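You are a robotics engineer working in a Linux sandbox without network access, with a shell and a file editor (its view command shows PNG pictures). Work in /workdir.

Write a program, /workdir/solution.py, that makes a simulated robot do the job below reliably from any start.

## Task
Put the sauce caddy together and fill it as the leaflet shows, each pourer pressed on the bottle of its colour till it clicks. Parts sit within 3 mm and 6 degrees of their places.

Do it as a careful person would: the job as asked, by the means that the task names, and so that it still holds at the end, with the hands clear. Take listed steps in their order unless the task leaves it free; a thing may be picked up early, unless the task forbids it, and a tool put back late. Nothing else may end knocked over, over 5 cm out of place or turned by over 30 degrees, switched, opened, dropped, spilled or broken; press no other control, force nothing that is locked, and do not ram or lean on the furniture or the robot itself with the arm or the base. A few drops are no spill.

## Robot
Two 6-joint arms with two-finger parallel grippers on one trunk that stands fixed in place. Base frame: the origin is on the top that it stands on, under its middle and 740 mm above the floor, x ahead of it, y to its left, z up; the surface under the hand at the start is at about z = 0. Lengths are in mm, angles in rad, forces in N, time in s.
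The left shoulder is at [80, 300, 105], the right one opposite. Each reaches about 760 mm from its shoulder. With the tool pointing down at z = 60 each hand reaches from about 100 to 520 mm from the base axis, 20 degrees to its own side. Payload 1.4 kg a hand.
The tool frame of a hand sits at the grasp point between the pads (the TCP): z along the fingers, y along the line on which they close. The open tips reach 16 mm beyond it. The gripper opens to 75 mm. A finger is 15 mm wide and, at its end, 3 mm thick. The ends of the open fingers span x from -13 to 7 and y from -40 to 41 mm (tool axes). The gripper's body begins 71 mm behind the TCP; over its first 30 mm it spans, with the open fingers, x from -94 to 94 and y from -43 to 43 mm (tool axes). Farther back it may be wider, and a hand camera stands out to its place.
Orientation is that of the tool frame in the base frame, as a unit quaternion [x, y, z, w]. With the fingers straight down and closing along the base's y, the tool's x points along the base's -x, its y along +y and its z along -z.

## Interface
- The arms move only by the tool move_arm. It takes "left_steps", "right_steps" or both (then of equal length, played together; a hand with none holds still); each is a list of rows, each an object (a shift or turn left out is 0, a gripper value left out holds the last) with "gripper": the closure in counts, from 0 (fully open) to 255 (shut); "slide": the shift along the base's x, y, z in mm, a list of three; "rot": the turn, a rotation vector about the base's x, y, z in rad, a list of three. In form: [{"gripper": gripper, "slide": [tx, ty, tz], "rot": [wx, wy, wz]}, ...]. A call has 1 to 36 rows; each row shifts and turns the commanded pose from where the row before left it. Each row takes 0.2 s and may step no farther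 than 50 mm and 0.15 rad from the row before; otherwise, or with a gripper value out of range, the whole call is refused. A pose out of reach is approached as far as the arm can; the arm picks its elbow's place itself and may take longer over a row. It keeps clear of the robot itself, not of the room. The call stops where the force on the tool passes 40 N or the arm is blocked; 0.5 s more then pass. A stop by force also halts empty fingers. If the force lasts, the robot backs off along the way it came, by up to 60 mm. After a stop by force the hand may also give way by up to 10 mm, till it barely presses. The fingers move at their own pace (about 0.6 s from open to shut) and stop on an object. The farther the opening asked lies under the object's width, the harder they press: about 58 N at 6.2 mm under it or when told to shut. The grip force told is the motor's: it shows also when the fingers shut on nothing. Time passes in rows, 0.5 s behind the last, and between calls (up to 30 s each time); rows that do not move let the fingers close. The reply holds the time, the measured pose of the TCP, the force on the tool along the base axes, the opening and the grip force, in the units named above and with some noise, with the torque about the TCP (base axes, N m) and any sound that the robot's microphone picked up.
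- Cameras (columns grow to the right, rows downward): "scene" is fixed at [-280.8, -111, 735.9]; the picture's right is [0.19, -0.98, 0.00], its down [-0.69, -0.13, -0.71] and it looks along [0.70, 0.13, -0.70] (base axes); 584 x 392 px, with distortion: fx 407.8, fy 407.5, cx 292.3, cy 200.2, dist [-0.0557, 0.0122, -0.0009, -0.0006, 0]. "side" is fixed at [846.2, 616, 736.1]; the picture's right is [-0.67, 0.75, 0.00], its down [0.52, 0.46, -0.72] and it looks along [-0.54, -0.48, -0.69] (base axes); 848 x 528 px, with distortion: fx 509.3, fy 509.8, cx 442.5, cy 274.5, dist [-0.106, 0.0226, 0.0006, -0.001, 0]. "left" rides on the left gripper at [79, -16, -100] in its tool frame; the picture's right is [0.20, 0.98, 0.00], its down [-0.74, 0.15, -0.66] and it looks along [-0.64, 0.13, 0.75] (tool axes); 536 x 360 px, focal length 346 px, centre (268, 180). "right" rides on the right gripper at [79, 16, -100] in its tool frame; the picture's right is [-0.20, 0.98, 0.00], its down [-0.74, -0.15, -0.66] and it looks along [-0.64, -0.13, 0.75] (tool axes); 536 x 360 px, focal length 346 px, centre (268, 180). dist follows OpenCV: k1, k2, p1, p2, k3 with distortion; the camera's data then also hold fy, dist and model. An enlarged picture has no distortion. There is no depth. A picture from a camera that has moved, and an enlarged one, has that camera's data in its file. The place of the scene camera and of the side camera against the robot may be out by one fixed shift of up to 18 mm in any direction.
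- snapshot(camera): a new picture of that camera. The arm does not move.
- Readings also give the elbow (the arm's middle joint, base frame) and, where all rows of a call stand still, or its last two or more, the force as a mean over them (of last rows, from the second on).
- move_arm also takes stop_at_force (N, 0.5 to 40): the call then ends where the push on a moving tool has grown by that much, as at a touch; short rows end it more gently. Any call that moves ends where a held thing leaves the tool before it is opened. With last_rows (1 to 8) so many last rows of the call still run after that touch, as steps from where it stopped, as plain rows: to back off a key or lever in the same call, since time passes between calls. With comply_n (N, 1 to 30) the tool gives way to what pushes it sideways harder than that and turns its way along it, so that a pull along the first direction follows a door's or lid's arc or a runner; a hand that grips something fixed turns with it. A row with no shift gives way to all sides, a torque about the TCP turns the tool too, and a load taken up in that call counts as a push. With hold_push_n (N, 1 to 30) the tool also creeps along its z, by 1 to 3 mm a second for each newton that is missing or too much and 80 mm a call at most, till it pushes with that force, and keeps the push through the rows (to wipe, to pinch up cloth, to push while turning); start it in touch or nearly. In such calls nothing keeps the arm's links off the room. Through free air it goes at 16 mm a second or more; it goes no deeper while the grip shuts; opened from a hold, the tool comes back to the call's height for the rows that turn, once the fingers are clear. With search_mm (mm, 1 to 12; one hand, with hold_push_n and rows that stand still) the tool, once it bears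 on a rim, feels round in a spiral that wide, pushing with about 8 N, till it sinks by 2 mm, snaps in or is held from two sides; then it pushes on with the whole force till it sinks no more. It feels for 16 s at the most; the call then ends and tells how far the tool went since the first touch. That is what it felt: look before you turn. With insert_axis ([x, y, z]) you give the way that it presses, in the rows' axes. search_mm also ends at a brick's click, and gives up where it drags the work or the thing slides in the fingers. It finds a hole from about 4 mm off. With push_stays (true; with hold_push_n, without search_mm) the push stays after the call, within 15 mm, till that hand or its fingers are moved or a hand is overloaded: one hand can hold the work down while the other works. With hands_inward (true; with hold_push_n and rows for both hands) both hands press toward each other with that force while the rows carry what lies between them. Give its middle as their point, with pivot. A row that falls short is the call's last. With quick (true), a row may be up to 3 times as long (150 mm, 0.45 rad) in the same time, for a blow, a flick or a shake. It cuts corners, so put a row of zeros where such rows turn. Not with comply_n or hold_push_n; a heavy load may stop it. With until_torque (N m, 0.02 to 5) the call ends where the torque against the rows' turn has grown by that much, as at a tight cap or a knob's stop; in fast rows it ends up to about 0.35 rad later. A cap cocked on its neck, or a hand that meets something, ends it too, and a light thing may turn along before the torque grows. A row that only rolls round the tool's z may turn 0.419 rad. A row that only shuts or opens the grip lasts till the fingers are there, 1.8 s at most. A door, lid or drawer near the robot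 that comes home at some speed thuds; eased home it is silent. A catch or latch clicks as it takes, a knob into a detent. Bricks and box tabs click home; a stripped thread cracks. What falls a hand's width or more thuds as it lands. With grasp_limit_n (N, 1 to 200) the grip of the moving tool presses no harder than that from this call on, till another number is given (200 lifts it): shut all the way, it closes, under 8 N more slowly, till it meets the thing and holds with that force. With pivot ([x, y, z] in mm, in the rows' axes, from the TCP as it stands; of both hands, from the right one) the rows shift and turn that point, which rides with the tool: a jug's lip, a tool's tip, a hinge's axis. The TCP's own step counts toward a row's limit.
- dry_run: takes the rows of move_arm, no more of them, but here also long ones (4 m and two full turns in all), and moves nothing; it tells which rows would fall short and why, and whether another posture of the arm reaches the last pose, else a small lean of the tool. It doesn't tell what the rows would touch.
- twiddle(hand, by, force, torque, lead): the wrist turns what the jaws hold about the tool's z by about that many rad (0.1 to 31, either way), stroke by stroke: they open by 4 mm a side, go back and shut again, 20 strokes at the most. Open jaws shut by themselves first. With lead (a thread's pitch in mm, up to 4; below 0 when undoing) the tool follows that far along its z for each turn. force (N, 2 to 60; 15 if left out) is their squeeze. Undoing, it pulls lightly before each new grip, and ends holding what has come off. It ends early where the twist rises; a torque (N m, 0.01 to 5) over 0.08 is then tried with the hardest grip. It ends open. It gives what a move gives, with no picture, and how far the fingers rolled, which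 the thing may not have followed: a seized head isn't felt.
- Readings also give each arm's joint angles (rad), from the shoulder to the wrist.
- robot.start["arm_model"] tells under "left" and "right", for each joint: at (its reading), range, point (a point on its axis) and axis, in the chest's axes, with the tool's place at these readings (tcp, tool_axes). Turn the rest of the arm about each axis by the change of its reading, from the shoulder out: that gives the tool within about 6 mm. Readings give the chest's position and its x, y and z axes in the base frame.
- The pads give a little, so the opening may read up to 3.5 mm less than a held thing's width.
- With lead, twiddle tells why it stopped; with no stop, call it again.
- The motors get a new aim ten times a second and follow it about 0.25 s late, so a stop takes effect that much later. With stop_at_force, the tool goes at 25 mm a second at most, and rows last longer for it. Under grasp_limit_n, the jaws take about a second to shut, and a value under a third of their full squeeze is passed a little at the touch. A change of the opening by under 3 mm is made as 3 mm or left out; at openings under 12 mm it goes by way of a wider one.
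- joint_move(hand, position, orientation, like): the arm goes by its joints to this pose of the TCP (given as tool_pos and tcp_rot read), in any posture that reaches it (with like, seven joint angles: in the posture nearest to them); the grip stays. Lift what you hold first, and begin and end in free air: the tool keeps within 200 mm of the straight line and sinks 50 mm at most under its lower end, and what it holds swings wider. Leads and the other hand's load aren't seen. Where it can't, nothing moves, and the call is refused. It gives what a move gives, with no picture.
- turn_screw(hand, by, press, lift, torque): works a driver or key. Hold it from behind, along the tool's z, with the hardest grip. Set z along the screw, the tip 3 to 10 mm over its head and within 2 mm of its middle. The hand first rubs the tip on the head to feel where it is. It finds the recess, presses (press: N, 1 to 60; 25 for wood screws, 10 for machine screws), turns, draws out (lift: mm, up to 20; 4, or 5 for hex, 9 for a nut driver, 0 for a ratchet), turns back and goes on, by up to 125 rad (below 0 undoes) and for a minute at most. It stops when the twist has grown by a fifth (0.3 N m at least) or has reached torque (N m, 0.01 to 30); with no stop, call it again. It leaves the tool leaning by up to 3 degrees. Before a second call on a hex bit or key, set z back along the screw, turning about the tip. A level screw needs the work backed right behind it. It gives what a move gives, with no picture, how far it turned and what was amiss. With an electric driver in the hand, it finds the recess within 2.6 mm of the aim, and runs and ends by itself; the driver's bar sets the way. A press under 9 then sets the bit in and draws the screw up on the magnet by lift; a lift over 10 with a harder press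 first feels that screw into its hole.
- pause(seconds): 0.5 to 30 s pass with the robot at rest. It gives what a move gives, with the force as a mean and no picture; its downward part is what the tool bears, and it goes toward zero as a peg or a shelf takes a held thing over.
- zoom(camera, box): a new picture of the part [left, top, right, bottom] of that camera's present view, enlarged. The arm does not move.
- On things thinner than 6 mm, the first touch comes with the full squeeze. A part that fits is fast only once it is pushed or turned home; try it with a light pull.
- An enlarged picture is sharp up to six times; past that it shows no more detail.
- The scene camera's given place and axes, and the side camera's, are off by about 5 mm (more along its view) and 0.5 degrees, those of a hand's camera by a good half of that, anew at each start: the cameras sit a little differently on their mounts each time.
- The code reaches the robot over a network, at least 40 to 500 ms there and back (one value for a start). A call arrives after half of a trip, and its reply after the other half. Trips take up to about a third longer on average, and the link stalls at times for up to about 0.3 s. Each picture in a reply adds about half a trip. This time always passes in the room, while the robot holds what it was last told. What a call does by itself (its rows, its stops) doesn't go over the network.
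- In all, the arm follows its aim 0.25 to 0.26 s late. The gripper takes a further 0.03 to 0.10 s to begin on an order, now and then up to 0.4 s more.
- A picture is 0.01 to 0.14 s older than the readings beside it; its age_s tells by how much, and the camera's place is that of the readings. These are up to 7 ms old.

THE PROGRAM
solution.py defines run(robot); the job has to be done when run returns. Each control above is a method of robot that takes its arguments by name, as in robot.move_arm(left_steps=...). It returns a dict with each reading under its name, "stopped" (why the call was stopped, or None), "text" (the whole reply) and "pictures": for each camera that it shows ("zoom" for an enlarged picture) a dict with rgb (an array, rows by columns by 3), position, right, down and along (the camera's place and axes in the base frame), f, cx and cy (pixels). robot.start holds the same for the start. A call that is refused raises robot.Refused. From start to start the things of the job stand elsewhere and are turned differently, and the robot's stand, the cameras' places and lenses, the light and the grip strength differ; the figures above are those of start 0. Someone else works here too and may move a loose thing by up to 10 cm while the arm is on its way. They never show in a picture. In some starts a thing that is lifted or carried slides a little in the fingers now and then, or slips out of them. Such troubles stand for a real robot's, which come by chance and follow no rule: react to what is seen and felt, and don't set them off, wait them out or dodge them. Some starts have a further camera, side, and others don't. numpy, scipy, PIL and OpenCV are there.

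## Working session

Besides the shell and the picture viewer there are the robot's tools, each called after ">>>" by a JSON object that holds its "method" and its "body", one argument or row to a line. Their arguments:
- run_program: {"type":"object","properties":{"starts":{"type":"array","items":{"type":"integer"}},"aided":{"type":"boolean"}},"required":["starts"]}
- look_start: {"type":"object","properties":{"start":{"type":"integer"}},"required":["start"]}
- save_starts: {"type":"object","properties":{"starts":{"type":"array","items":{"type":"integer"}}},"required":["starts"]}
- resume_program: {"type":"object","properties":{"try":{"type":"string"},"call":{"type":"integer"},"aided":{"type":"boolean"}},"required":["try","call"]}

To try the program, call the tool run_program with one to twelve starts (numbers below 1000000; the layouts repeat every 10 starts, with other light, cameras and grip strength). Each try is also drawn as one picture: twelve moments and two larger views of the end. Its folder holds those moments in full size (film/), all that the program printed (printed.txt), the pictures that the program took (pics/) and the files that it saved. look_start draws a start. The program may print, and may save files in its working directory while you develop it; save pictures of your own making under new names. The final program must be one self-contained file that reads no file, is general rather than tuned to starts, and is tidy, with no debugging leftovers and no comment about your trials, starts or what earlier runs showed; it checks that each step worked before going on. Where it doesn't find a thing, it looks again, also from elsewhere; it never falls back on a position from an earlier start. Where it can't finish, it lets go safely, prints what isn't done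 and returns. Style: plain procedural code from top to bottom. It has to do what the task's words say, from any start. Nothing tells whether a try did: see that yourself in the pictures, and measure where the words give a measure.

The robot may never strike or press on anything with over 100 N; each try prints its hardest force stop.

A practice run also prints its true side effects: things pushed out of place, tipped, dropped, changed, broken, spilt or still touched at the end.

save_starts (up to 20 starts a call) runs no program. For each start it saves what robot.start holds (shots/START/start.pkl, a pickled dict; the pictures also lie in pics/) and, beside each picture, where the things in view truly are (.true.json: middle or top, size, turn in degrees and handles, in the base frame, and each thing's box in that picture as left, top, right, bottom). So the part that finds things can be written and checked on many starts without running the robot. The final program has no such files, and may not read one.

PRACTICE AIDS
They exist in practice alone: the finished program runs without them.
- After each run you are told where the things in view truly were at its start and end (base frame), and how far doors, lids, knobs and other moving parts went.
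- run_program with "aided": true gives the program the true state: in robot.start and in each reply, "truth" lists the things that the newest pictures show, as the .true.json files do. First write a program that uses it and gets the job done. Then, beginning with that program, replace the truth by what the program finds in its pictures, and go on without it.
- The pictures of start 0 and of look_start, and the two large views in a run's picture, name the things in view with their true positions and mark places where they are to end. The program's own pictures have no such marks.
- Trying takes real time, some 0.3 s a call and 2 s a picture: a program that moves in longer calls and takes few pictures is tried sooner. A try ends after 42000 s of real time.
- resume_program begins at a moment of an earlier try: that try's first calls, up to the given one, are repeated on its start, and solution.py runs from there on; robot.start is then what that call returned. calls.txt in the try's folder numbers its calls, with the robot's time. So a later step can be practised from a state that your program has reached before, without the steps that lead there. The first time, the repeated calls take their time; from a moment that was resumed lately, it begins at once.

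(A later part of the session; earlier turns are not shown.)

```bash
cd /workdir && cat src/a_head.py src/b_things.py src/c_arms.py src/d_belief.py
```

```text
"""Put the sauce caddy together and fill it as its leaflet shows.

Lengths are in mm, angles in rad, poses are 4x4 matrices. One Kalman filter holds
where the things are and how the arms and cameras err; it is fed by fitting the
outlines of the things to the pictures. Every grasp and path is planned against it.
"""
from contextlib import contextmanager, suppress

import cv2
import numpy as np
from scipy.sparse.csgraph import dijkstra
from scipy.spatial.distance import cdist
from scipy.spatial.transform import Rotation

# ------------------------------------------------------------------ geometry

X, Y, Z = 0, 1, 2


def rot(axis, angle):
    """Poses that turn by the given angles about a coordinate axis."""
    T = np.zeros(np.shape(angle) + (4, 4))
    i, j = (axis + 1) % 3, (axis + 2) % 3
    T[..., axis, axis] = T[..., 3, 3] = 1
    T[..., i, i] = T[..., j, j] = np.cos(angle)
    T[..., j, i] = np.sin(angle)
    T[..., i, j] = -T[..., j, i]
    return T


def shift(x, y, z):
    """Poses that shift by the given lengths."""
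    T = np.zeros(np.broadcast(x, y, z).shape + (4, 4)) + np.eye(4)
    T[..., 0, 3], T[..., 1, 3], T[..., 2, 3] = x, y, z
    return T


def inv(T):
    return np.linalg.inv(T)


def length(v):
    return np.sqrt((v * v).sum(-1))


def apply(T, points):
    return points @ np.swapaxes(T[..., :3, :3], -1, -2) + T[..., None, :3, 3]


def from_step(step):
    """The pose for a step: three shifts and a rotation vector."""
    T = shift(step[..., 0], step[..., 1], step[..., 2])
    T[..., :3, :3] = Rotation.from_rotvec(step[..., 3:]).as_matrix()
    return T


def to_step(T):
    return np.concatenate([T[..., :3, 3], Rotation.from_matrix(T[..., :3, :3]).as_rotvec()], -1)


def between(A, B):
    """The step from pose A to pose B along and about the outer axes."""
    step = to_step(B @ inv(A))
    step[..., :3] = B[..., :3, 3] - A[..., :3, 3]
    return step


def stepped(T, step):
    """A pose after a step along and about the outer axes."""
    moved = from_step(step) @ T
    moved[..., :3, 3] = T[..., :3, 3] + step[..., :3]
    return moved


def glide(A, B, count):
    """Poses on the straight way from A to B, both included."""
    return stepped(A, np.linspace(0, 1, count)[:, None] * between(A, B))


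def heading(T):
    return np.arctan2(T[..., 1, 0] - T[..., 0, 1], T[..., 0, 0] + T[..., 1, 1])


def lean(T):
    return np.arccos(np.clip(T[..., 2, 2], -1, 1))


def upright(T, z=0.0):
    return shift(T[0, 3], T[1, 3], z) @ rot(Z, heading(T))


def pointing(azimuth, tilt):
    """A tool with a level closing line, its fingers tilted from straight down towards the azimuth."""
    return rot(Z, azimuth) @ rot(Y, np.pi - tilt)


def grid(*ranges):
    return np.stack(np.meshgrid(*ranges, indexing="ij"), -1).reshape(-1, len(ranges)).astype(float)


def sigmas(mm, degrees):
    return np.r_[np.broadcast_to(mm, 3), np.radians(np.broadcast_to(degrees, 3))]


def box(low, high, frame=np.eye(4)):
    """A solid is (pose, half sizes, whether it is round)."""
    low, high = np.array(low, float), np.array(high, float)
    return frame @ shift(*(low + high) / 2), abs(high - low) / 2, False


def cylinder(radius, bottom, top, frame=np.eye(4)):
    return frame @ shift(0, 0, (bottom + top) / 2), np.array([radius, radius, (top - bottom) / 2]), True


def distance(points, solid):
    frame, half, is_round = solid
    p = (points - frame[:3, 3]) @ frame[:3, :3]
    d = np.stack([length(p[:, :2]), abs(p[:, 2])], 1) - half[1:] if is_round else abs(p) - half
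    return length(np.maximum(d, 0)) + np.minimum(d.max(1), 0)


def shadowed(points, eye, solid):
    """Which points the solid hides from the eye."""
    frame, half, is_round = solid
    half = half - 0.3
    p = (points - frame[:3, 3]) @ frame[:3, :3]
    ray = (eye - points) @ frame[:3, :3] + 1e-9
    enter, leave = (-np.sign(ray) * half - p) / ray, (np.sign(ray) * half - p) / ray
    if is_round:
        square = length(ray[:, :2]) ** 2
        middle = -(p * ray)[:, :2].sum(1) / square
        chord = np.sqrt(np.maximum(middle ** 2 - (length(p[:, :2]) ** 2 - half[0] ** 2) / square, 0))
        enter[:, 0], leave[:, 0] = middle - chord, middle + chord
    return np.minimum(leave.min(1), 1) > np.maximum(enter.max(1), 0)


# ------------------------------------------------------------------ the things

# Hues as (log red/green, log blue/green) against the grey of the table.
HUES = {"red": (1.0, -0.08), "blue": (-0.38, 0.47), "yellow": (0.26, -1.12), "green": (-0.44, -0.34),
        "bamboo": (0.25, -0.58), "pine": (0.165, -0.32), "walnut": (0.36, -0.2)}


def along(lines, spacing):
    """Points along straight lines, and the direction of the line at each."""
    points, directions = [], []
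    for a, b in np.array(lines, float):
        count = max(1, int(length(b - a) / spacing))
        points.append(a + (np.arange(count)[:, None] + 0.5) / count * (b - a))
        directions.append(np.tile((b - a) / length(b - a), (count, 1)))
    return np.vstack(points), np.vstack(directions)


def prism(corners, front, back):
    """The edges of a polygon in x and z, drawn out along y."""
    lines = []
    for (x0, z0), (x1, z1) in zip(corners, corners[1:] + corners[:1]):
        lines += [((x0, y, z0), (x1, y, z1)) for y in (front, back)] + [((x0, front, z0), (x0, back, z0))]
    return lines


def rectangle(half, bottom, top):
    return [(-half, bottom), (half, bottom), (half, top), (-half, top)]


def mirrored(corners):
    return corners + [(-x, z) for x, z in reversed(corners)]


def angular_model(colour, lines, solids, skin, grasps, grip, turns):
    return dict(colour=colour, edges=along(lines, 3), solids=solids, skin=skin, paint=skin,
                grasps=np.array(grasps), grip=grip, turns=rot(Z, np.arange(turns) * 2 * np.pi / turns))


def round_model(colour, profile, rims, tiers, grasp_height, grip, painted=np.inf):
    """A thing that is round about z: its profile (radius, z), and which corners of that show as rims."""
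    profile = np.array(profile, float)
    angle = np.arange(8) * np.pi / 4
    skin = np.vstack([np.c_[r * np.cos(angle), r * np.sin(angle), np.full(8, z)]
                      for r, bottom, top in tiers for z in np.linspace(bottom, top, int((top - bottom) / 20) + 2)])
    grasps = shift(0, 0, grasp_height) @ pointing(0, np.radians(np.arange(-40, 61, 10)))
    lying = shift(-profile[-1, 1] / 2, 0, tiers[0][0]) @ rot(Y, np.pi / 2)
    return dict(colour=colour, profile=profile, rims=rims, solids=[cylinder(*t) for t in tiers], skin=skin, lying=lying,
                paint=skin[skin[:, 2] < painted], grasps=grasps, grip=grip, turns=rot(Z, np.arange(36) * np.pi / 18))


def board_grasps(places):
    """Grasps at (x, z) of a board, with tilts between the given degrees."""
    return [shift(x, 0, z) @ pointing(0, np.radians(tilt)) for x, z, least, most in places for tilt in range(least, most + 1, 5)]


def caddy_model():
    lines = prism(rectangle(93.7, 0.7, 46), -64.25, 64.25)
    solids, grasps = [box((-93.5, -64.25, 0), (93.5, 64.25, 6))], []
    for s in (-1, 1):
        lines += [((a, 56.2 * s, 46), (b, 56.2 * s, 46)) for a, b in ((-84, -35), (-24, 24), (35, 84))]
        lines += [((85.7 * s, a, 46), (85.7 * s, b, 46)) for a, b in ((-55, -5), (5, 55))]
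        solids += [box((-93.5, 56.2 * s, 0), (93.5, 64.25 * s, 46)), box((85.7 * s, -64.25, 0), (93.5 * s, 64.25, 46))]
        for wall in (shift(0, 60.2 * s, 38), shift(89.5 * s, 0, 38) @ rot(Z, np.pi / 2)):
            grasps += [wall @ pointing(way, np.radians(tilt)) for way in (0, np.pi) for tilt in range(-30, 41, 10)]
    skin = grid(np.linspace(-93.5, 93.5, 11), np.linspace(-64.25, 64.25, 8), (0, 23, 46))
    skin = skin[(abs(skin[:, :2]) > (93, 64)).any(1)]
    return angular_model("bamboo", lines, solids, skin, grasps, 8, 1)


def holder_model():
    lines, solids, grasps = prism(rectangle(60, 0.4, 4.8), -75, 75), [box((-60, -75, 0), (60, 75, 5))], []
    for s, y in grid((-1, 1), (-60, 0, 60)):
        for side in (-1, 1):
            lines += prism([(44 * s, 5), (56 * s, 5), (56 * s, 17), (44 * s, 17)], y + 3.7 * side, y + 9 * side)
            solids.append(box((44 * s, y + 3.7 * side, 5), (56 * s, y + 9 * side, 17)))
        grasps += [shift(56 * s, y, 24) @ pointing((s > 0) * np.pi, np.radians(tilt)) for tilt in range(20, 51, 5)]
    return angular_model("pine", lines, solids, grid(np.linspace(-60, 60, 7), np.linspace(-75, 75, 9), [5]), grasps, 18, 1)


def divider_model():
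    lines = prism(mirrored([(59, 0.9), (59, 39.9), (4, 39.9), (4, 20.2)]), -3, 3)
    solids = [box((-59, -3, 0), (59, 3, 20)), box((-59, -3, 0), (-4, 3, 40)), box((4, -3, 0), (59, 3, 40))]
    skin = grid(np.linspace(-59, 59, 9), (-3, 3), (0, 20, 40))
    return angular_model("walnut", lines, solids, skin, board_grasps([(-42, 35, 0, 55), (-22, 33, -20, 55), (20, 33, -20, 20)]), 6, 2)


def handle_model():
    outline = [(25.5, 0.9), (25.5, 19.7), (33.6, 19.7), (33.6, 0.9), (88.5, 0.9), (88.5, 39.6), (45, 39.6), (45, 150)]
    lines = prism(mirrored(outline), -3, 3) + prism(rectangle(33.2, 110, 135.7), -3, 3)
    solids = [box((-25.5, -3, 0), (25.5, 3, 20)), box((-88, -3, 20), (88, 3, 40)), box((-45, -3, 20), (45, 3, 110)),
              box((-45, -3, 136), (45, 3, 150))]
    for s in (-1, 1):
        solids += [box((33.5 * s, -3, 0), (88 * s, 3, 40)), box((33 * s, -3, 100), (45 * s, 3, 150))]
    skin = np.vstack([grid(np.linspace(-88, 88, 11), (-3, 3), (0, 20, 40)),
                      grid(np.linspace(-45, 45, 6), (-3, 3), (60, 80, 100, 150)), grid((-45, 45), (-3, 3), [125])])
    grasps = board_grasps([(-37, 65, 55, 65), (-37, 80, 40, 70), (-37, 95, 15, 80), (0, 143, -20, 60)])
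    return angular_model("walnut", lines, solids, skin, grasps, 6, 2)


def leaflet_model():
    """The leaflet leans back from its front edge, with the wall right behind it. It has two rows of four drawings."""
    face = shift(0, -96, 0) @ rot(X, -np.pi / 6)
    solids = [box((-210, 0, 0), (210, 60, 306), face), box((-210, -70, 0), (210, 96, 30)),
              box((-3000, 92, 0), (3000, 200, 900))]
    corners = apply(face, np.array([(x, 0, z) for x, z in rectangle(210, 0, 306)], float))
    drawings = (grid((-152, -51, 51, 152), [0], (58, 188))[:, None] + grid((-22, 0, 22), [0], (-12, 8))).reshape(-1, 3)
    paper = np.vstack([grid((-204, -101, 0, 101, 204), [0], (20, 100, 150, 228)), grid(range(-180, 181, 60), [0], (8, 143)),
                       grid((40, 110, 180), [0], [290])])
    round_it = np.vstack([grid((-235, 235), [0], (20, 80, 140, 200)), grid(range(-180, 181, 60), [0], [-25])])
    marks = [apply(face, points) for points in (drawings, paper, round_it)]
    return dict(angular_model("white", list(zip(corners, np.roll(corners, 1, 0))), solids, marks[1], [], 0, 1), marks=marks)


SAUCES = ("red", "blue", "yellow")
BOARDS = ["first divider", "second divider", "handle board"]
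BOTTLES = [colour + " bottle" for colour in SAUCES]
POURERS = [colour + " pourer" for colour in SAUCES]
POTS = ["chilli pot", "pepper shaker", "toothpick pot"]
MODELS = {
    "leaflet": leaflet_model(), "caddy": caddy_model(), "holder": holder_model(),
    "first divider": divider_model(), "second divider": divider_model(), "handle board": handle_model(),
    "chilli pot": round_model(
        "white", [(20, 0), (22, 2), (22.1, 58.4), (22.5, 58.5), (22.5, 62.5), (5, 69), (6.6, 72.9), (6.6, 76.8), (5, 78)],
        [1, 4, 7], [(22, 0, 62.5), (13, 62, 66), (6, 66, 78)], 60, 44),
    "pepper shaker": round_model(
        "black", [(20, 0), (21.9, 1.8), (21.9, 66.5), (21.2, 67), (21.2, 72.5), (20.2, 74.3), (17, 76.5), (8, 78.5)],
        [1, 2], [(22, 0, 66), (21, 65, 73), (17, 73, 76.5)], 60, 44, 60),
    "toothpick pot": round_model(
        "green", [(20, 0), (22, 1.8), (21.8, 60.2), (21.6, 60.3), (21.5, 68.7), (19.5, 70.5), (2.75, 70.5)],
        [1, 2, 6], [(21.7, 0, 68), (20, 68, 70)], 60, 44, 60),
}
for sauce in SAUCES:
    MODELS[sauce + " bottle"] = round_model(
        sauce, [(20, 0), (21.9, 2), (21.9, 66.7), (9.9, 88.8), (10, 102.5), (8.5, 104.2), (6.75, 104.2)],
        [1, 4, 6], [(22, 0, 67), (18, 67, 74), (14, 74, 81), (10, 81, 102.5)], 64, 44)
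    MODELS[sauce + " pourer"] = round_model(
        sauce, [(14, 0), (14.5, 0.3), (14.55, 15.8), (13, 16.9), (5.9, 16.9), (3.5, 30.2), (2, 30.2)],
        [1, 2, 6], [(14.5, 0, 16), (3.7, 16, 30)], 19, 29)

# Where the boards stand in their holder, and where the leaflet puts each part: (on what, pose).
# The caddy's label is on its -y side.
IN_HOLDER = dict(zip(BOARDS, shift(0, (-60, 0, 60), 5)))
SLOTS = shift((-29.5, 29.5), 0, 6) @ rot(Z, np.pi / 2)
PLACES = {"first divider": ("caddy", SLOTS[0]), "second divider": ("caddy", SLOTS[1]),
          "handle board": ("caddy", shift(0, 0, 6))}
PLACES.update({name: ("caddy", shift(x, 29.5, 6)) for name, x in zip(BOTTLES, (-59, 0, 59))})
PLACES.update({name: (bottle, shift(0, 0, 91.5)) for name, bottle in zip(POURERS, BOTTLES)})
PLACES.update({name: ("caddy", shift(x, -29.5, 6)) for name, x in zip(POTS, (-59, 0, 59))})


def outline(name, eye):
    """Points on the lines that a thing shows to an eye in its own frame, and their directions."""
    model = MODELS[name]
    if "edges" in model:
        return model["edges"]
    lines, bearing, profile = [], np.arctan2(eye[1], eye[0]), model["profile"]
    radius, height = profile[:-1].T
    flare, rise = np.diff(profile, axis=0).T
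    # A stretch of the profile faces the eye where the cosine of the angle from the bearing is above its graze.
    grazes = (radius + flare * (eye[2] - height) / np.maximum(rise, 1e-6)) / length(eye[:2])
    for k, graze in enumerate(grazes):
        if rise[k] > 4 and abs(graze) < 1:
            for a in bearing + np.arccos(graze) * np.array([-1, 1]):
                lines.append([(r * np.cos(a), r * np.sin(a), z) for r, z in profile[k:k + 2]])
        r, z = profile[k + 1]
        angle = np.linspace(0, 2 * np.pi, int(2.5 * r) + 12)
        rim = np.c_[r * np.cos(bearing + angle), r * np.sin(bearing + angle), np.full(len(angle), z)]
        facing = np.cos((angle[1:] + angle[:-1]) / 2)[:, None] > grazes[k:k + 2]
        shown = facing.any(1) if k + 1 in model["rims"] else facing[:, -1] & ~facing[:, 0]
        lines += list(zip(rim[:-1][shown], rim[1:][shown]))
    return along(lines, 2)


# ------------------------------------------------------------------ the arms

SIDE = {"left": 1.0, "right": -1.0}
OTHER = {"left": "right", "right": "left"}
LOWEST = np.array([-2.583, -1.536, 0.035, -1.536, 0.035, -2.059])
HIGHEST = np.array([3.019, 2.059, 3.054, 1.536, 3.107, 2.059])
UPPER_ARM, FOREARM, WRIST, TOOL = shift(0, 0, 264), shift(-60, 0, 245), shift(0, 0, 74.1), shift(44.2, 0, 166.1)
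PARKED = {"left": np.array([-0.4, -0.5, 1.3, 1.0, 1.57, 0]), "right": np.array([0.15, -0.5, 1.2, 1.1, 1.57, 0])}

# Balls (x, y, z, radius) that cover the upper arm, the forearm and the wrist.
LINK_BALLS = [np.array([[0, 0, z, 44] for z in (60, 110, 160, 210)] + [[0, 0, 264, 60]], float),
              np.array([[-68, 0, 22, 56], [-60, 0, 245, 46]] + [[-60, 0, z, 40] for z in (65, 110, 155, 200)], float),
              np.array([[0, 0, 37, 38], [0, 0, 74, 38], [-32, 0, 74, 36], [-62, 0, 74, 38]], float)]
STAND = [cylinder(50, 0, 90), cylinder(24, 0, 620, shift(0, 0, 64) @ rot(Y, -0.303)), cylinder(75, 640, 780, shift(-150, 0, 0))]
for side in SIDE.values():
    STAND += [box((22, 300 * side - 102, 0), (98, 300 * side + 102, 20)), cylinder(50, 0, 140, shift(65, 300 * side, 0))]
# The robot keeps its arms a little farther than that from their own feet.
FEET = [solid for y in (-300, 300) for solid in (cylinder(60, 0, 120, shift(65, y, 0)), box((22, y - 105, 0), (98, y + 105, 50)))]


def hand_balls(hand, opening):
    """Balls that cover the fingers, the gripper's body and its camera, in the tool frame."""
    balls = []
    for z in (14, 8, 1, -7, -16, -26, -37, -49, -61):
        r = np.interp(-z, (-16, 0, 20, 40, 60), (1.6, 3, 5.5, 9, 13))
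        heel = np.interp(-z, (-16, 0, 20, 40, 55, 62), (-6, -20, -37, -57, -80, -97)) + r
        for x in np.linspace(7 - r, heel, int((7 - r - heel) / max(9, 1.6 * r)) + 2):
            balls += [[x, s * (opening / 2 + r), z, r] for s in (-1, 1)]
    balls += [[x, y, -83, 13] for x in (-84, -64, -44, -24, -6) for y in (-33, -11, 11, 33)]
    balls += [[-44, 0, -108, 31], [-44, 0, -132, 31], [-80, 0, -102, 16], [86, -18 * SIDE[hand], -108, 19]]
    return np.array(balls + [[x, -0.2 * SIDE[hand] * x, -108, 8] for x in (-5, 10, 25, 40, 55, 68)])


def link_poses(hand, q):
    """Upper arm, forearm, wrist and tool at the joint angles q."""
    s = SIDE[hand]
    upper = shift(60, 300 * s, 105) @ rot(Z, -s * q[..., 0]) @ shift(20, 0, 0) @ rot(Y, q[..., 1])
    fore = upper @ UPPER_ARM @ rot(Y, q[..., 2])
    wrist = fore @ FOREARM @ rot(Y, q[..., 3])
    return upper, fore, wrist, wrist @ WRIST @ rot(X, -s * (q[..., 4] - np.pi / 2)) @ rot(Z, -s * q[..., 5]) @ TOOL


def tool_at(hand, q):
    return link_poses(hand, q)[3]


def angles_for(hand, T):
    """The joint angles that put the tool at T, and the mm of reach left over."""
    s, upper, fore = SIDE[hand], UPPER_ARM[2, 3], length(FOREARM[:3, 3])
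    centre = (T @ inv(TOOL))[..., :3, 3] - (60, 300 * s, 105)
    bearing = np.arctan2(centre[..., 1], centre[..., 0])
    M = rot(Z, -bearing) @ T
    pitch = np.arctan2(M[..., 0, 2], M[..., 2, 2]) % (2 * np.pi)
    out = length(centre[..., :2]) - 20 - WRIST[2, 3] * np.sin(pitch)
    up = centre[..., 2] - WRIST[2, 3] * np.cos(pitch)
    bend = np.arccos(np.clip((out ** 2 + up ** 2 - upper ** 2 - fore ** 2) / (2 * upper * fore), -1, 1))
    shoulder = np.arctan2(out, up) - np.arctan2(fore * np.sin(bend), upper + fore * np.cos(bend))
    elbow = bend + np.arctan2(-FOREARM[0, 3], FOREARM[2, 3])
    q = [-s * bearing, shoulder, elbow, pitch - shoulder - elbow,
         np.pi / 2 + s * np.arcsin(np.clip(M[..., 1, 2], -1, 1)), -s * np.arctan2(M[..., 1, 0], M[..., 1, 1])]
    return np.stack(q, -1), upper + fore - np.hypot(out, up)


def joint_loads(hand, q):
    """The torques (N m) that the arm's weight puts on its joints."""
    upper, fore, wrist, tool = link_poses(hand, q)
    centre = (wrist @ WRIST)[:3, 3]
    joints = [(upper[:3, 1], upper[:3, 3]), (fore[:3, 1], fore[:3, 3]), (wrist[:3, 1], wrist[:3, 3]),
              (-SIDE[hand] * wrist[:3, 0], centre), (-SIDE[hand] * tool[:3, 2], centre)]
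    places = np.array([upper @ (0, 0, 132, 1), fore @ (-54, 0, 121, 1), wrist @ (0, 0, 64, 1), tool @ (-44, 0, -100, 1)])[:, :3]
    weights = np.array([14.4, 9.6, 8.5, 6.9]) / 1000
    loads = [0.0]
    for j, (axis, point) in enumerate(joints):
        lever = weights[min(j, 3):] @ (places[min(j, 3):] - point)
        loads.append(axis[1] * lever[0] - axis[0] * lever[1])
    return np.array(loads)


# ------------------------------------------------------------------ what is believed

rig = {}      # the robot, its last reply, its cameras' data and the pictures worth keeping
arms = {}     # for each hand: its posture as read, its commanded pose, its opening and what it holds
belief = {}   # the filter's state: a pose or six joint values under each key
rests_on = {}  # for each thing: the thing or hand that carries it, or None for the table

# How far each error of an arm may go, in degrees for each joint: a fixed offset, a sag for each N m,
# a backlash, and what is left, which changes as the arm moves.
JOINT_ERRORS = {"offset": 2.5, "sag": (0, 0.15, 0.35, 0.5, 1, 1), "backlash": 0.15, "slack": 0.08}
KEYS = ["stand", "scene", "side"] + list(MODELS) + [(h, e) for h in SIDE for e in ("mount", "eye", *JOINT_ERRORS)]
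SPAN = {key: slice(6 * i, 6 * i + 6) for i, key in enumerate(KEYS)}
covariance = np.zeros((6 * len(KEYS), 6 * len(KEYS)))
first_belief, first_doubts = {}, np.zeros(len(covariance))  # what was believed before any fit
NOWHERE = shift(0, 0, -5000)
chance = np.random.default_rng(0)


def believe(key, value, sigma):
    """Begin anew with one part of the state."""
    belief[key] = first_belief[key] = value
    first_doubts[SPAN[key]] = sigma
    covariance[SPAN[key], :] = covariance[:, SPAN[key]] = 0
    doubt(key, sigma)



def doubt(key, sigma, frame=np.eye(4)):
    """Add to the uncertainty of one part of the state, along and about the axes of a frame."""
    steps = to_step(frame @ from_step(np.diag(sigma)) @ inv(frame))
    covariance[SPAN[key], SPAN[key]] += steps.T @ steps


def doubt_the_rig():
    """How uncertain the arms and cameras are before any picture."""
    believe("stand", np.eye(4), sigmas(5, 1))
    for camera in ("scene", "side"):
        believe(camera, np.eye(4), sigmas((10, 10, 13), 0.5))
    for hand in SIDE:
        believe((hand, "mount"), np.eye(4), sigmas(0.7, 0.2))
        believe((hand, "eye"), np.eye(4), sigmas((2.2, 2.2, 5), 0.35))
        for error, size in JOINT_ERRORS.items():
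            believe((hand, error), np.zeros(6), np.radians(size) * np.ones(6))


def remember():
    return dict(belief), dict(rests_on), covariance.copy()


def recall(state):
    belief.update(state[0])
    rests_on.update(state[1])
    covariance[:] = state[2]


def put(name, carrier, pose, sigma):
    rests_on[name] = carrier
    believe(name, pose, sigma)


def lose(name):
    """A thing that is not found counts as far below the table, out of everything's way."""
    rig["last seen"][name] = pose_of(name)
    put(name, None, NOWHERE, np.zeros(6))


def is_lost(name):
    return pose_of(name)[2, 3] < NOWHERE[2, 3] / 2


def nudged(value, step):
    return value + step if value.ndim == 1 else value @ from_step(step)


def base_of(hand):
    foot = shift(60, 300 * SIDE[hand], 0)
    return belief["stand"] @ foot @ belief[hand, "mount"] @ inv(foot)


def posture_of(hand, q, swing):
    """Joint readings, with the load on each joint and the side of its backlash that it lies on."""
    loads = joint_loads(hand, q)
    return dict(q=q, loads=loads, sides=np.r_[swing, np.tanh(loads[1:] / 0.05)])


def true_angles(hand, posture):
    return (posture["q"] + belief[hand, "offset"] + belief[hand, "slack"]
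            + belief[hand, "sag"] * posture["loads"] + belief[hand, "backlash"] * posture["sides"])


def reading_for(hand, angles):
    """What the joints read when they truly stand at these angles."""
    return 2 * angles - true_angles(hand, posture_of(hand, angles, 0))


def pose_of(name, postures=None):
    """Where a thing, a hand or (None) the table truly is."""
    if name is None:
        return np.eye(4)
    if name in SIDE:
        return base_of(name) @ tool_at(name, true_angles(name, (postures or arms)[name]))
    return pose_of(rests_on[name], postures) @ belief[name]


def keys_of(name):
    """The parts of the state that the pose of a thing, a hand or the table depends on."""
    if name in SIDE:
        return ["stand"] + [(name, error) for error in ("mount", *JOINT_ERRORS)]
    return [name] + keys_of(rests_on[name]) if name else []


def camera_pose(picture):
    camera = picture["camera"]
    seat = pose_of(camera, picture["arms"]) @ rig["eyes"][camera] if camera in SIDE else rig["eyes"][camera]
    return seat @ belief[(camera, "eye") if camera in SIDE else camera]


def seen_from(picture, name):
    return inv(camera_pose(picture)) @ pose_of(name, picture["arms"])


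def sensitivity(picture, name):
    """How the pose of a thing against a camera changes with the state."""
    camera = picture["camera"]
    keys = keys_of(name) + (keys_of(camera) + [(camera, "eye")] if camera in SIDE else [camera])
    slope, back = np.zeros((6, len(covariance))), inv(seen_from(picture, name))
    for key in dict.fromkeys(keys):
        value, poses = belief[key], []
        for step in 1e-5 * np.eye(6):
            belief[key] = nudged(value, step)
            poses.append(seen_from(picture, name))
        belief[key] = value
        slope[:, SPAN[key]] = to_step(back @ np.array(poses)).T / 1e-5
    return slope


def age_slack(hand, q):
    """Forget the leftover error of an arm, the more the farther it has moved since it was last seen."""
    keep, key = np.exp(-length(q - arms[hand]["seen at"]) / 0.4), (hand, "slack")
    arms[hand]["seen at"] = q
    belief[key] = keep * belief[key]
    covariance[SPAN[key], :] *= keep
    covariance[:, SPAN[key]] *= keep
    doubt(key, np.full(6, np.radians(JOINT_ERRORS["slack"]) * np.sqrt(1 - keep ** 2)))


def absorb(slope, miss, weight):
    """One Kalman update; the weight is the inverse covariance of the miss."""
    gain = covariance @ slope.T @ weight
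    step = gain @ miss
    covariance[:] -= gain @ slope @ covariance
    covariance[:] = (covariance + covariance.T) / 2
    for key in belief:
        belief[key] = nudged(belief[key], step[SPAN[key]])


def carried_by(name):
    """The things that a thing or hand carries, also by way of others."""
    return [other for other in rests_on if name in keys_of(rests_on[other]) or (name, "mount") in keys_of(other)]


def held_by(hand):
    return next((name for name in rests_on if rests_on[name] == hand), None)


def solids_of(names, postures=None):
    solids = []
    for name in names:
        pose = pose_of(name, postures)
        solids += [(pose @ frame, half, is_round) for frame, half, is_round in MODELS[name]["solids"]]
    return solids


def arm_balls(hand, angles, tool_balls):
    """The centres and radii of the balls that cover an arm at these true angles."""
    sets = LINK_BALLS + [tool_balls]
    centres = [apply(base_of(hand) @ pose, balls[:, :3]) for pose, balls in zip(link_poses(hand, angles), sets)]
    return np.concatenate(centres, -2), np.concatenate([balls[:, 3] for balls in sets])
```

```bash
cd /workdir && cat src/e_vision.py
```

```text
# ------------------------------------------------------------------ seeing

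FITS, FITS_WELL = 0.5, 0.75
FIT_FLOOR = np.diag(sigmas(0.25, 0.1) ** 2)
COMPASS = np.array([(np.cos(a), np.sin(a)) for a in np.arange(12) * np.pi / 6])
TABLE = grid(np.arange(-160, 840, 8), np.arange(-470, 620, 8), [0])


def given_pose(shot):
    T = shift(*shot["position"])
    T[:3, :3] = Rotation.from_matrix(np.array([shot["right"], shot["down"], shot["along"]]).T).as_matrix()
    return T


def tones(rgb):
    """Hue (two values) and brightness, as logarithms."""
    level = np.log(rgb.astype("f4") + 4)
    return np.stack([level[..., 0] - level[..., 1], level[..., 2] - level[..., 1], level.max(-1)], -1)


def planned_picture(camera, shot):
    return dict(camera=camera, f=shot["f"], centre=np.array([shot["cx"], shot["cy"]]) - 0.5,
                size=np.array(shot["rgb"].shape[1::-1]), arms={hand: dict(arms[hand]) for hand in SIDE})


def zoom_box(camera, point, radius):
    """The box that shows a ball about a point in a fixed camera, or None if it is out of view."""
    shot = rig["shots"][camera]
    size = np.array(shot["rgb"].shape[1::-1])
    p = apply(inv(rig["eyes"][camera] @ belief[camera]), point[None])[0]
    flat = p[:2] / p[2]
    square, bend = flat @ flat, shot.get("dist", (0, 0))
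    middle = (shot["cx"], shot["cy"]) + shot["f"] * flat * (1 + bend[0] * square + bend[1] * square ** 2)
    if p[2] < 100 or square > 1.5 or (middle < 0).any() or (middle > size).any():
        return None
    half = size / 2 * np.clip(2 * shot["f"] * radius / p[2] / size[1], 1 / 6, 1)
    middle = np.clip(middle, half, size - half)
    return np.r_[middle - half, middle + half].astype(int).tolist()


def take_picture(camera, point=None, radius=None):
    """A picture of a hand's camera, or of a fixed camera enlarged about a point."""
    if camera in SIDE:
        shot = rig["robot"].snapshot(camera=camera)["pictures"][camera]
        note_angles(camera, angles_for(camera, given_pose(shot) @ inv(rig["eyes"][camera]))[0])
    else:
        frame = zoom_box(camera, point, radius)
        if frame is None:
            return None
        shot = rig["robot"].zoom(camera=camera, box=frame)["pictures"]["zoom"]
    sample = tones(shot["rgb"][::6, ::6]).reshape(-1, 3) - np.r_[rig["casts"][camera], 0]
    grey = np.percentile(sample[length(sample[:, :2]) < max(0.15, length(sample[:, :2]).min() + 0.01), 2], 55)
    return dict(planned_picture(camera, shot), rgb=cv2.GaussianBlur(shot["rgb"], (0, 0), 0.9),
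                grey=np.r_[rig["casts"][camera], grey])


def project(picture, points):
    return points[..., :2] / np.maximum(points[..., 2:], 1) * picture["f"] + picture["centre"]


def in_frame(picture, pixels, border=3):
    return ((pixels > border) & (pixels < picture["size"] - 1 - border)).all(-1)


def in_sight(picture, points, ignore=()):
    """Which points lie in a picture with neither the robot nor a known thing before them."""
    camera = camera_pose(picture)
    eye, shown = camera[:3, 3], in_frame(picture, project(picture, apply(inv(camera), points)))
    if not shown.any():
        return shown
    rays = points[shown] - eye
    depth = length(rays)[:, None]
    clear = np.ones(len(rays), bool)
    for hand, posture in picture["arms"].items():
        centres, radii = arm_balls(hand, true_angles(hand, posture), hand_balls(hand, posture["opening"]))
        radii = radii + (1.5 if hand == picture["camera"] else 5)
        gaps = length(centres - eye)
        ahead = rays @ (centres - eye).T / depth
        hit = (gaps ** 2 - ahead ** 2 < radii ** 2) & (ahead > 0) & (ahead < depth) & (gaps > radii + 15)
        clear &= ~hit.any(1)
    for solid in STAND + solids_of([name for name in rests_on if name not in ignore], picture["arms"]):
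        offset, size = solid[0][:3, 3] - eye, length(solid[1])
        near = clear & (offset @ offset - (rays @ offset / depth[:, 0]) ** 2 < size ** 2)
        if near.any():
            clear[near] = ~shadowed(eye + rays[near], eye, solid)
    shown[shown] = clear
    return shown


def tint(picture, pixels, colour):
    """How well the pixels have a colour, from 0 to 1."""
    column, row = np.moveaxis(np.clip(pixels + 0.5, 0, picture["size"] - 1).astype(int), -1, 0)
    tone = tones(picture["rgb"][row, column]) - picture["grey"]
    if colour in HUES:
        hue = np.array(HUES[colour])
        strength = tone[..., :2] @ hue / (hue @ hue)
        stray = length(tone[..., :2] - strength[..., None] * hue) / (0.05 + 0.09 * length(hue))
        return np.exp(-0.5 * (stray ** 2 + (np.log(np.maximum(strength, 0.01)) / 0.3) ** 2))
    level = (tone[..., 2] - 0.1) / 0.35 if colour == "white" else (-tone[..., 2] - 0.25) / 0.45
    return np.clip(level, 0, 1) * np.exp(-0.5 * (length(tone[..., :2]) / 0.15) ** 2)


def likeness(name, picture, poses, shown=slice(None), margin=0.3):
    """How much of a thing's colour there is within its outline and not round it."""
    model = MODELS[name]
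    pixels = project(picture, apply(poses, model["paint"]))
    middle = pixels.mean(1, keepdims=True)
    reach = (pixels - middle) @ COMPASS.T
    rim = np.take_along_axis(pixels, reach.argmax(1)[..., None], 1)
    halo = rim + COMPASS * (2 + margin * reach.max(1).min(1))[:, None, None]
    shares = []
    for spots in ((middle + (1 - margin / 2) * (pixels - middle))[:, shown], halo):
        counted = in_frame(picture, spots)
        shares.append((tint(picture, spots, model["colour"]) * counted).sum(1) / (counted.sum(1) + 1))
    return shares[0] * (1 - shares[1]) ** (2 if "profile" in model else 1)


def roughly_aligned(name, picture, pose, spread):
    """The pose, among those that are likely, at which a thing best covers its colour."""
    shown = in_sight(picture, apply(pose_of(name, picture["arms"]), MODELS[name]["paint"]), [name])
    root, best = np.linalg.cholesky(spread), np.zeros(6)
    for scale, margin in ((1.3, 0.3), (0.5, 0.1), (0.25, 0.03), (0.15, 0.03)):
        tries = best + scale * chance.normal(size=(400, 6))
        scores = likeness(name, picture, pose @ from_step(tries @ root.T), shown, margin) - 0.004 * (tries ** 2).sum(1)
        best = tries[np.argsort(-scores)[:6]].mean(0)
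    return pose @ from_step(root @ best)


def edges_across(image, pixels, normals, reach):
    """The edges that lie within reach pixels across an outline: their offsets and their weights."""
    steps = np.arange(-reach - 2, reach + 3)
    strip = 0
    for aside in (-1.5, 0, 1.5):
        spots = pixels[:, None] + normals[:, None] * steps[:, None] + aside * normals[:, None, ::-1] * (1, -1)
        strip = strip + cv2.remap(image, spots.astype("f4"), None, cv2.INTER_LINEAR, borderMode=cv2.BORDER_REPLICATE) / np.float32(3)
    change = strip[:, 2:] - strip[:, :-2]
    grey = change.mean(-1)
    size = np.sqrt(grey ** 2 + 2 * length(change - grey[..., None]) ** 2)
    before, here, after = size[:, :-2], size[:, 1:-1], size[:, 2:]
    offsets = steps[2:-2] + np.clip(0.5 * (before - after) / np.minimum(before - 2 * here + after, -1e-6), -0.5, 0.5)
    contrast = here * ((here >= before) & (here > after)) / (strip[:, 2:-2].mean(-1) + 20)
    return offsets, contrast ** 2 / (contrast ** 2 + 0.06 ** 2)


def visible_outline(name, picture):
    """The part of a thing's outline that a picture should show, or None if that is too little."""
    pose = pose_of(name, picture["arms"])
    points, directions = outline(name, inv(seen_from(picture, name))[:3, 3])
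    shown = in_sight(picture, apply(pose, points))
    return (points[shown], directions[shown]) if shown.sum() >= max(20, 0.15 * len(points)) else None


def fit_outline(name, picture, points, directions, spread):
    """Fit a thing's outline to the edges of a picture, from several first guesses.

    Gives its pose against the camera, the inverse covariance of that,
    and the share of the outline that lies on edges.
    """
    def geometry(T):
        inside = apply(T, points)
        pixels = project(picture, inside)
        tangents = project(picture, apply(T, points + 0.1 * directions)) - pixels
        normals = tangents[:, ::-1] * (1, -1) / (length(tangents)[:, None] + 1e-9)
        pull = np.c_[normals, -(normals * inside[:, :2]).sum(1) / inside[:, 2]] * picture["f"] / inside[:, 2:] @ T[:3, :3]
        return pixels, normals, np.c_[pull, np.cross(points, pull)]

    def descend(pose, widest):
        for width in np.r_[np.geomspace(max(widest, 1.5 * finest), finest, 5), finest]:
            pixels, normals, slopes = geometry(pose)
            offsets, strengths = edges_across(picture["rgb"], pixels, normals, int(2.5 * width + 2))
            strengths *= in_frame(picture, pixels)[:, None]
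            step, drift = np.zeros(6), to_step(inv(expected) @ pose)
            for _ in range(3):
                claims = strengths * np.exp(-0.5 * ((offsets - (slopes @ step)[:, None]) / width) ** 2)
                support = claims.sum(1) / (claims.sum(1) + 0.15)
                targets = (claims * offsets).sum(1) / (claims.sum(1) + 1e-9)
                weighted = slopes.T * support * min(0.5, 60 / len(points)) / width ** 2
                step = np.linalg.solve(weighted @ slopes + prior, weighted @ targets - prior @ drift)
            pose = pose @ from_step(step)
        drift = to_step(inv(expected) @ pose)
        return support.mean() - 0.002 * drift @ prior @ drift, drift, weighted @ slopes, support.mean()

    first = expected = seen_from(picture, name)
    pixel_mm = np.median(apply(expected, points)[:, 2]) / picture["f"]
    motion = geometry(expected)[2].T @ geometry(expected)[2] / len(points)  # pixels squared for a step
    blur, prior, finest = np.sqrt(np.trace(motion @ spread)), np.linalg.inv(3 * spread), np.hypot(0.8, 0.3 / pixel_mm)
    rough = blur > max(4, 2.5 / pixel_mm)
    if rough:
        first = roughly_aligned(name, picture, expected, spread)
    best = descend(first, 1.5 * min(blur, max(3, 3 / pixel_mm)))
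    for _ in range(40 if rough else 4):
        if best[3] < (0.85 if rough else 0.82):
            size = chance.uniform(1, np.clip(blur * pixel_mm, 4, 6)) / pixel_mm
            jump = chance.multivariate_normal(np.zeros(6), np.linalg.inv(motion / size ** 2 + prior / 2))
            fit = descend(expected @ from_step(best[1] + jump), chance.uniform(1, 3) / pixel_mm)
            best = fit if fit[0] > best[0] else best
    _, drift, information, support = best
    unpulled = np.linalg.solve(information + 1e-2 * prior, prior @ drift)
    return expected @ from_step(drift + unpulled), information, support


def fit_noise(name, picture, points):
    """The covariance that every fit has; a thing's distance shows only in its size."""
    middle = points.mean(0)
    depth = np.r_[0.15 * (middle - inv(seen_from(picture, name))[:3, 3]) / length(points - middle).mean(), 0, 0, 0]
    return FIT_FLOOR + np.outer(depth, depth)


def observe(name, picture):
    """Look for a thing where it is believed to be, and learn from it if it is there.

    Gives the share of its outline that fits, or None if the picture can't tell.
    """
    lines = picture and visible_outline(name, picture)
    if not lines:
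        return None
    if picture["camera"] in SIDE:
        age_slack(picture["camera"], picture["arms"][picture["camera"]]["q"])
    slope = sensitivity(picture, name)
    spread = slope @ covariance @ slope.T + fit_noise(name, picture, lines[0])
    pose, information, support = fit_outline(name, picture, *lines, spread)
    miss = to_step(inv(seen_from(picture, name)) @ pose)
    weight = information @ np.linalg.inv(np.eye(6) + spread @ information)
    if miss @ weight @ miss > 30:
        return min(support, FITS - 0.15)
    if support > FITS:
        absorb(slope, miss, weight)
    return support



def confirm(name, pictures):
    """How well the pictures that show most of a thing agree that it is where it is believed to be.

    Gives the share of its outline that fits; 0 if they don't agree, and then nothing is learnt; None if none can tell.
    """
    def detail(picture):
        lines = visible_outline(name, picture)
        return len(lines[0]) * min(picture["f"] / length(seen_from(picture, name)[:3, 3]), 2) if lines else 0

    before = remember()
    shares = [observe(name, picture) for picture in sorted(pictures, key=detail, reverse=True)[:8]]
    shares = [share for share in shares if share is not None]
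    if not shares:
        return None
    if np.mean(shares + [FITS - 0.08]) > FITS:
        return np.mean(shares)
    recall(before)
    return 0.0


def adjust(names, pictures, spread):
    """Find the errors of the rig and the poses of these things anew, so that they agree with all the pictures at once.

    The spread is how far a thing may be from where a picture is now expected to show it, in mm and degrees.
    """
    for hand in SIDE:
        belief[hand, "slack"] = np.zeros(6)
    sightings = []
    for picture in pictures:
        for name in names:
            lines = visible_outline(name, picture)
            if lines:
                slope = sensitivity(picture, name)
                leeway = np.diag(sigmas(*spread) ** 2) if spread else slope @ covariance @ slope.T + FIT_FLOOR
                pose, information, support = fit_outline(name, picture, *lines, leeway)
                if support > FITS + 0.1:
                    sightings.append((name, picture, pose, information))
    firm = np.flatnonzero(first_doubts > 0)
    slack = np.r_[tuple(SPAN[hand, "slack"] for hand in SIDE)]
    free = np.setdiff1d(firm, slack)
    for limit in (300, 60, 20, 10, 10):
        offset = np.zeros(len(covariance))
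        for key, first in first_belief.items():
            offset[SPAN[key]] = belief[key] - first if first.ndim == 1 else to_step(inv(first) @ belief[key])
        total, pull = np.diag(1 / first_doubts[free] ** 2), -offset[free] / first_doubts[free] ** 2
        for name, picture, pose, information in sightings:
            slope, miss = sensitivity(picture, name), to_step(inv(seen_from(picture, name)) @ pose)
            noise = FIT_FLOOR + slope[:, slack] * first_doubts[slack] ** 2 @ slope[:, slack].T
            weight = information @ np.linalg.inv(np.eye(6) + noise @ information)
            weighted = slope[:, free].T @ weight / (1 + miss @ weight @ miss / limit)
            total, pull = total + weighted @ slope[:, free], pull + weighted @ miss
        step = np.zeros(len(covariance))
        step[free] = np.linalg.solve(total, pull)
        for key in belief:
            belief[key] = nudged(belief[key], step[SPAN[key]])
    covariance[:] = np.diag(first_doubts ** 2)
    covariance[np.ix_(free, free)] = 2 * np.linalg.inv(total)


def close_ups(names):
    """Pictures of these things by each fixed camera that has a view of the first."""
    points = np.vstack([apply(pose_of(name), MODELS[name]["skin"]) for name in names])
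    middle = (points.min(0) + points.max(0)) / 2
    cameras = [c for c in rig["fixed"] if visible_outline(names[0], planned_picture(c, rig["shots"][c]))]
    pictures = [take_picture(camera, middle, length(points - middle).max()) for camera in cameras]
    return [picture for picture in pictures if picture]


def candidates(name, pictures, stance):
    """The poses on the table, or on the caddy's floor, at which the pictures show most of a thing's colour and shape."""
    model, parts = MODELS[name], {part: stance @ inv(pose_of(name)) @ pose_of(part) for part in [name] + carried_by(name)}
    small, size = "profile" in model, length(apply(stance, model["skin"])[:, :2]).max()
    turns = np.arange(1 if small and lean(stance) < 1 else 8) * np.pi / 4
    floors = TABLE + (0, 0, 6) * small * (abs(apply(inv(pose_of("caddy")), TABLE)) < (93, 64, 50)).all(1)[:, None]
    spots = floors + apply(stance, model["paint"]).mean(0) * (0, 0, 1)
    cameras, hits = [inv(camera_pose(picture)) for picture in pictures], 0
    for picture, camera in zip(pictures, cameras):
        pixels = project(picture, apply(camera, spots))
        hits = hits + tint(picture, pixels, model["colour"]) * in_frame(picture, pixels)
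    solids = STAND + solids_of([other for other in rests_on if other not in parts])
    free = np.min([distance(spots, solid) for solid in solids], 0) > 13
    chosen = chance.permutation(np.flatnonzero(free & (hits > 0.3)))[:16000 // len(turns) // len(parts)]
    if not len(chosen):
        return []
    floors, spots, sights = floors[chosen], spots[chosen], []
    for picture, camera in zip(pictures, cameras):
        eye = inv(camera)[:3, 3]
        behind = eye + (spots - eye) * (eye[2] - floors[:, 2:] - 2) / (eye[2] - spots[:, 2:])
        sights.append(in_sight(picture, behind if small and name not in rig["last seen"] else spots, parts))
    sights = np.array(sights)

    def score(places, index):
        total, poses = np.zeros(len(places)), shift(*places[:, :3].T) @ rot(Z, places[:, 3])
        for picture, camera, shown in zip(pictures, cameras, sights[:, index]):
            if shown.any():
                total[shown] += sum(likeness(part, picture, camera @ poses[shown] @ pose) for part, pose in parts.items())
        return total / len(parts) - 0.08 * sights[:, index].sum(0)

    index = np.repeat(np.arange(len(spots)), len(turns))
    places = np.c_[floors[index], np.tile(turns, len(spots))]
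    scores, found = score(places, index), []
    while len(found) < 8 and scores.max() > 0.03:
        k = scores.argmax()
        best = places[k]
        for scale in (0.3, 0.12, 0.05) if len(turns) > 1 else (0.1,):
            tries = best + scale * chance.normal(size=(100, 4)) * (size, size, 0, 1.2 * (len(turns) > 1))
            marks = score(tries, np.full(len(tries), index[k]))
            best = tries[marks.argmax()]
        found.append((marks.max(), shift(*best[:3]) @ rot(Z, best[3]) @ stance))
        scores[(length(places[:, :2] - places[k, :2]) < max(size, 35)) & (places[:, 3] == places[k, 3])] = 0
    return [pose for _, pose in sorted(found, key=lambda entry: -entry[0])]


def on_table(mm, degrees=0.0, pose=np.eye(4)):
    """Sigmas for a thing that slides and turns on a level top, in its own axes."""
    return (sigmas((mm, mm, 0.1), (0.05, 0.05, degrees)).reshape(2, 3) ** 2 @ pose[:3, :3] ** 2).ravel() ** 0.5


def rack():
    for board, place in IN_HOLDER.items():
        put(board, "holder", place, sigmas((2, 0.5, 0.2), (1, 0.1, 0.4)))


def guesses(name, pictures):
    """Where a lost thing may be, the likeliest first: what it rests on, its pose on that, and the sigmas."""
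    model, last = MODELS[name], rig["last seen"].get(name)
    seats = [("holder", IN_HOLDER[name])] if name in BOARDS else []
    for sigma in (sigmas((1, 0.7, 0.3), 0.3), sigmas((8, 3, 7), (4, 4, 1))):
        for carrier, place in seats + [PLACES[name]] if name in PLACES and last is not None else []:
            if length((pose_of(carrier) @ place - last)[:2, 3]) < 80:
                yield carrier, place, sigma
    stances = [] if name in BOARDS else [np.eye(4)] + ([model["lying"]] if "lying" in model and last is not None else [])
    for stance in stances:
        for pose in candidates(name, pictures, stance)[:8 if last is None else 4]:
            if name == "caddy" and last is not None and np.cos(heading(pose) - heading(last)) < 0:
                pose = pose @ rot(Z, np.pi)
            carrier = "caddy" if (pose @ inv(stance))[2, 3] > 3 else None
            yield carrier, inv(pose_of(carrier)) @ pose, on_table(6, 0 if "profile" in model and lean(pose) < 1 else 6, pose)


def search(name, pictures, least):
    """Find a lost thing: the guess is kept whose outline fits best, if more than the least share of it does."""
    before = remember()
    best = (least, before)
    for guess in guesses(name, pictures):
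        put(name, *guess)
        parts = [name] + carried_by(name)
        views = [picture for picture in pictures if visible_outline(name, picture)]
        views += close_ups(parts) if len(views) < 5 else []
        share = confirm(name, views)
        if share:
            shares = [share] + [confirm(part, views) for part in parts[1:]]
            share = np.mean([share for share in shares if share is not None])
            best = (share, remember()) if share > best[0] else best
        say('guess', name, guess[0], 'lean %.0f' % np.degrees(lean(guess[1])), pose_of(name)[:3, 3], share)
        recall(before)
        if best[0] > FITS_WELL - 0.05:
            break
    recall(best[1])
    return not is_lost(name)


def place_leaflet(guess, pictures):
    """Fit the leaflet's outline from a guess, and learn nothing else from it."""
    before = remember()
    put("leaflet", None, guess, on_table(15, 2))
    confirm("leaflet", pictures)
    pose = pose_of("leaflet")
    recall(before)
    put("leaflet", None, pose, on_table(0))


def find_leaflet(pictures):
    """Find the leaflet, which faces the work, by its coloured drawings on white paper."""
    drawings, paper, round_it = MODELS["leaflet"]["marks"]
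    looks = []
    for picture in pictures:
        pixels = grid(*map(np.arange, picture["size"]))
        tone = tones(picture["rgb"]) - picture["grey"]
        warm = np.clip((tone[..., 0] - tone[..., 1] - 0.1) / 0.2, 0, 1).T
        looks.append((picture, warm, tint(picture, pixels, "white").reshape(warm.shape)))

    def score(places):
        total = 0
        for picture, warm, white in looks:
            poses = inv(camera_pose(picture)) @ shift(places[:, 0], places[:, 1], 0) @ rot(Z, places[:, 2])
            for points, image in ((drawings, warm), (paper, 0.7 * white - warm), (round_it, -0.3 * white - 0.5 * warm)):
                pixels = project(picture, apply(poses, points))
                column, row = np.moveaxis(np.clip(pixels + 0.5, 0, picture["size"] - 1).astype(int), -1, 0)
                total = total + (image[column, row] * in_frame(picture, pixels)).mean(1)
        return total / len(looks)

    places = grid(np.arange(200, 900, 20), np.arange(-520, 600, 20), np.arange(-0.9, 0.91, 0.12))
    places[:, 2] += np.arctan2(places[:, 1], places[:, 0] - 330) - np.pi / 2
    places = places[length(places[:, :2] - (300, 0)) > 250]
    for scale in (1.0, 0.5, 0.2):
        scores = np.concatenate([score(part) for part in np.array_split(places, 10)])
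        leaders = places[np.argsort(-scores)[:30]]
        places = np.repeat(leaders, 40, 0) + scale * chance.normal(size=(1200, 3)) * (10, 10, 0.05)
    if scores.max() < 0.25:
        return False
    place_leaflet(shift(*leaders[0, :2], 0) @ rot(Z, leaders[0, 2]), pictures)
    return True


def label_side(pictures):
    """Above 0 if the pictures show the caddy's red label on its -y side, below 0 if on the other."""
    vote = 0.0
    for picture in pictures:
        for s in (-1, 1):
            spots = apply(pose_of("caddy"), grid(np.linspace(-50, 50, 21), [65 * s], (16, 19, 27, 30)))
            pixels = project(picture, apply(inv(camera_pose(picture)), spots[in_sight(picture, spots)]))
            facing = inv(seen_from(picture, "caddy"))[:3, 3] - (0, 64 * s, 23)
            if len(pixels) > 20 and s * facing[1] > 0.15 * length(facing):
                vote -= s * np.mean(tint(picture, pixels, "red") - 0.5 * tint(picture, pixels, "bamboo"))
    return vote
```

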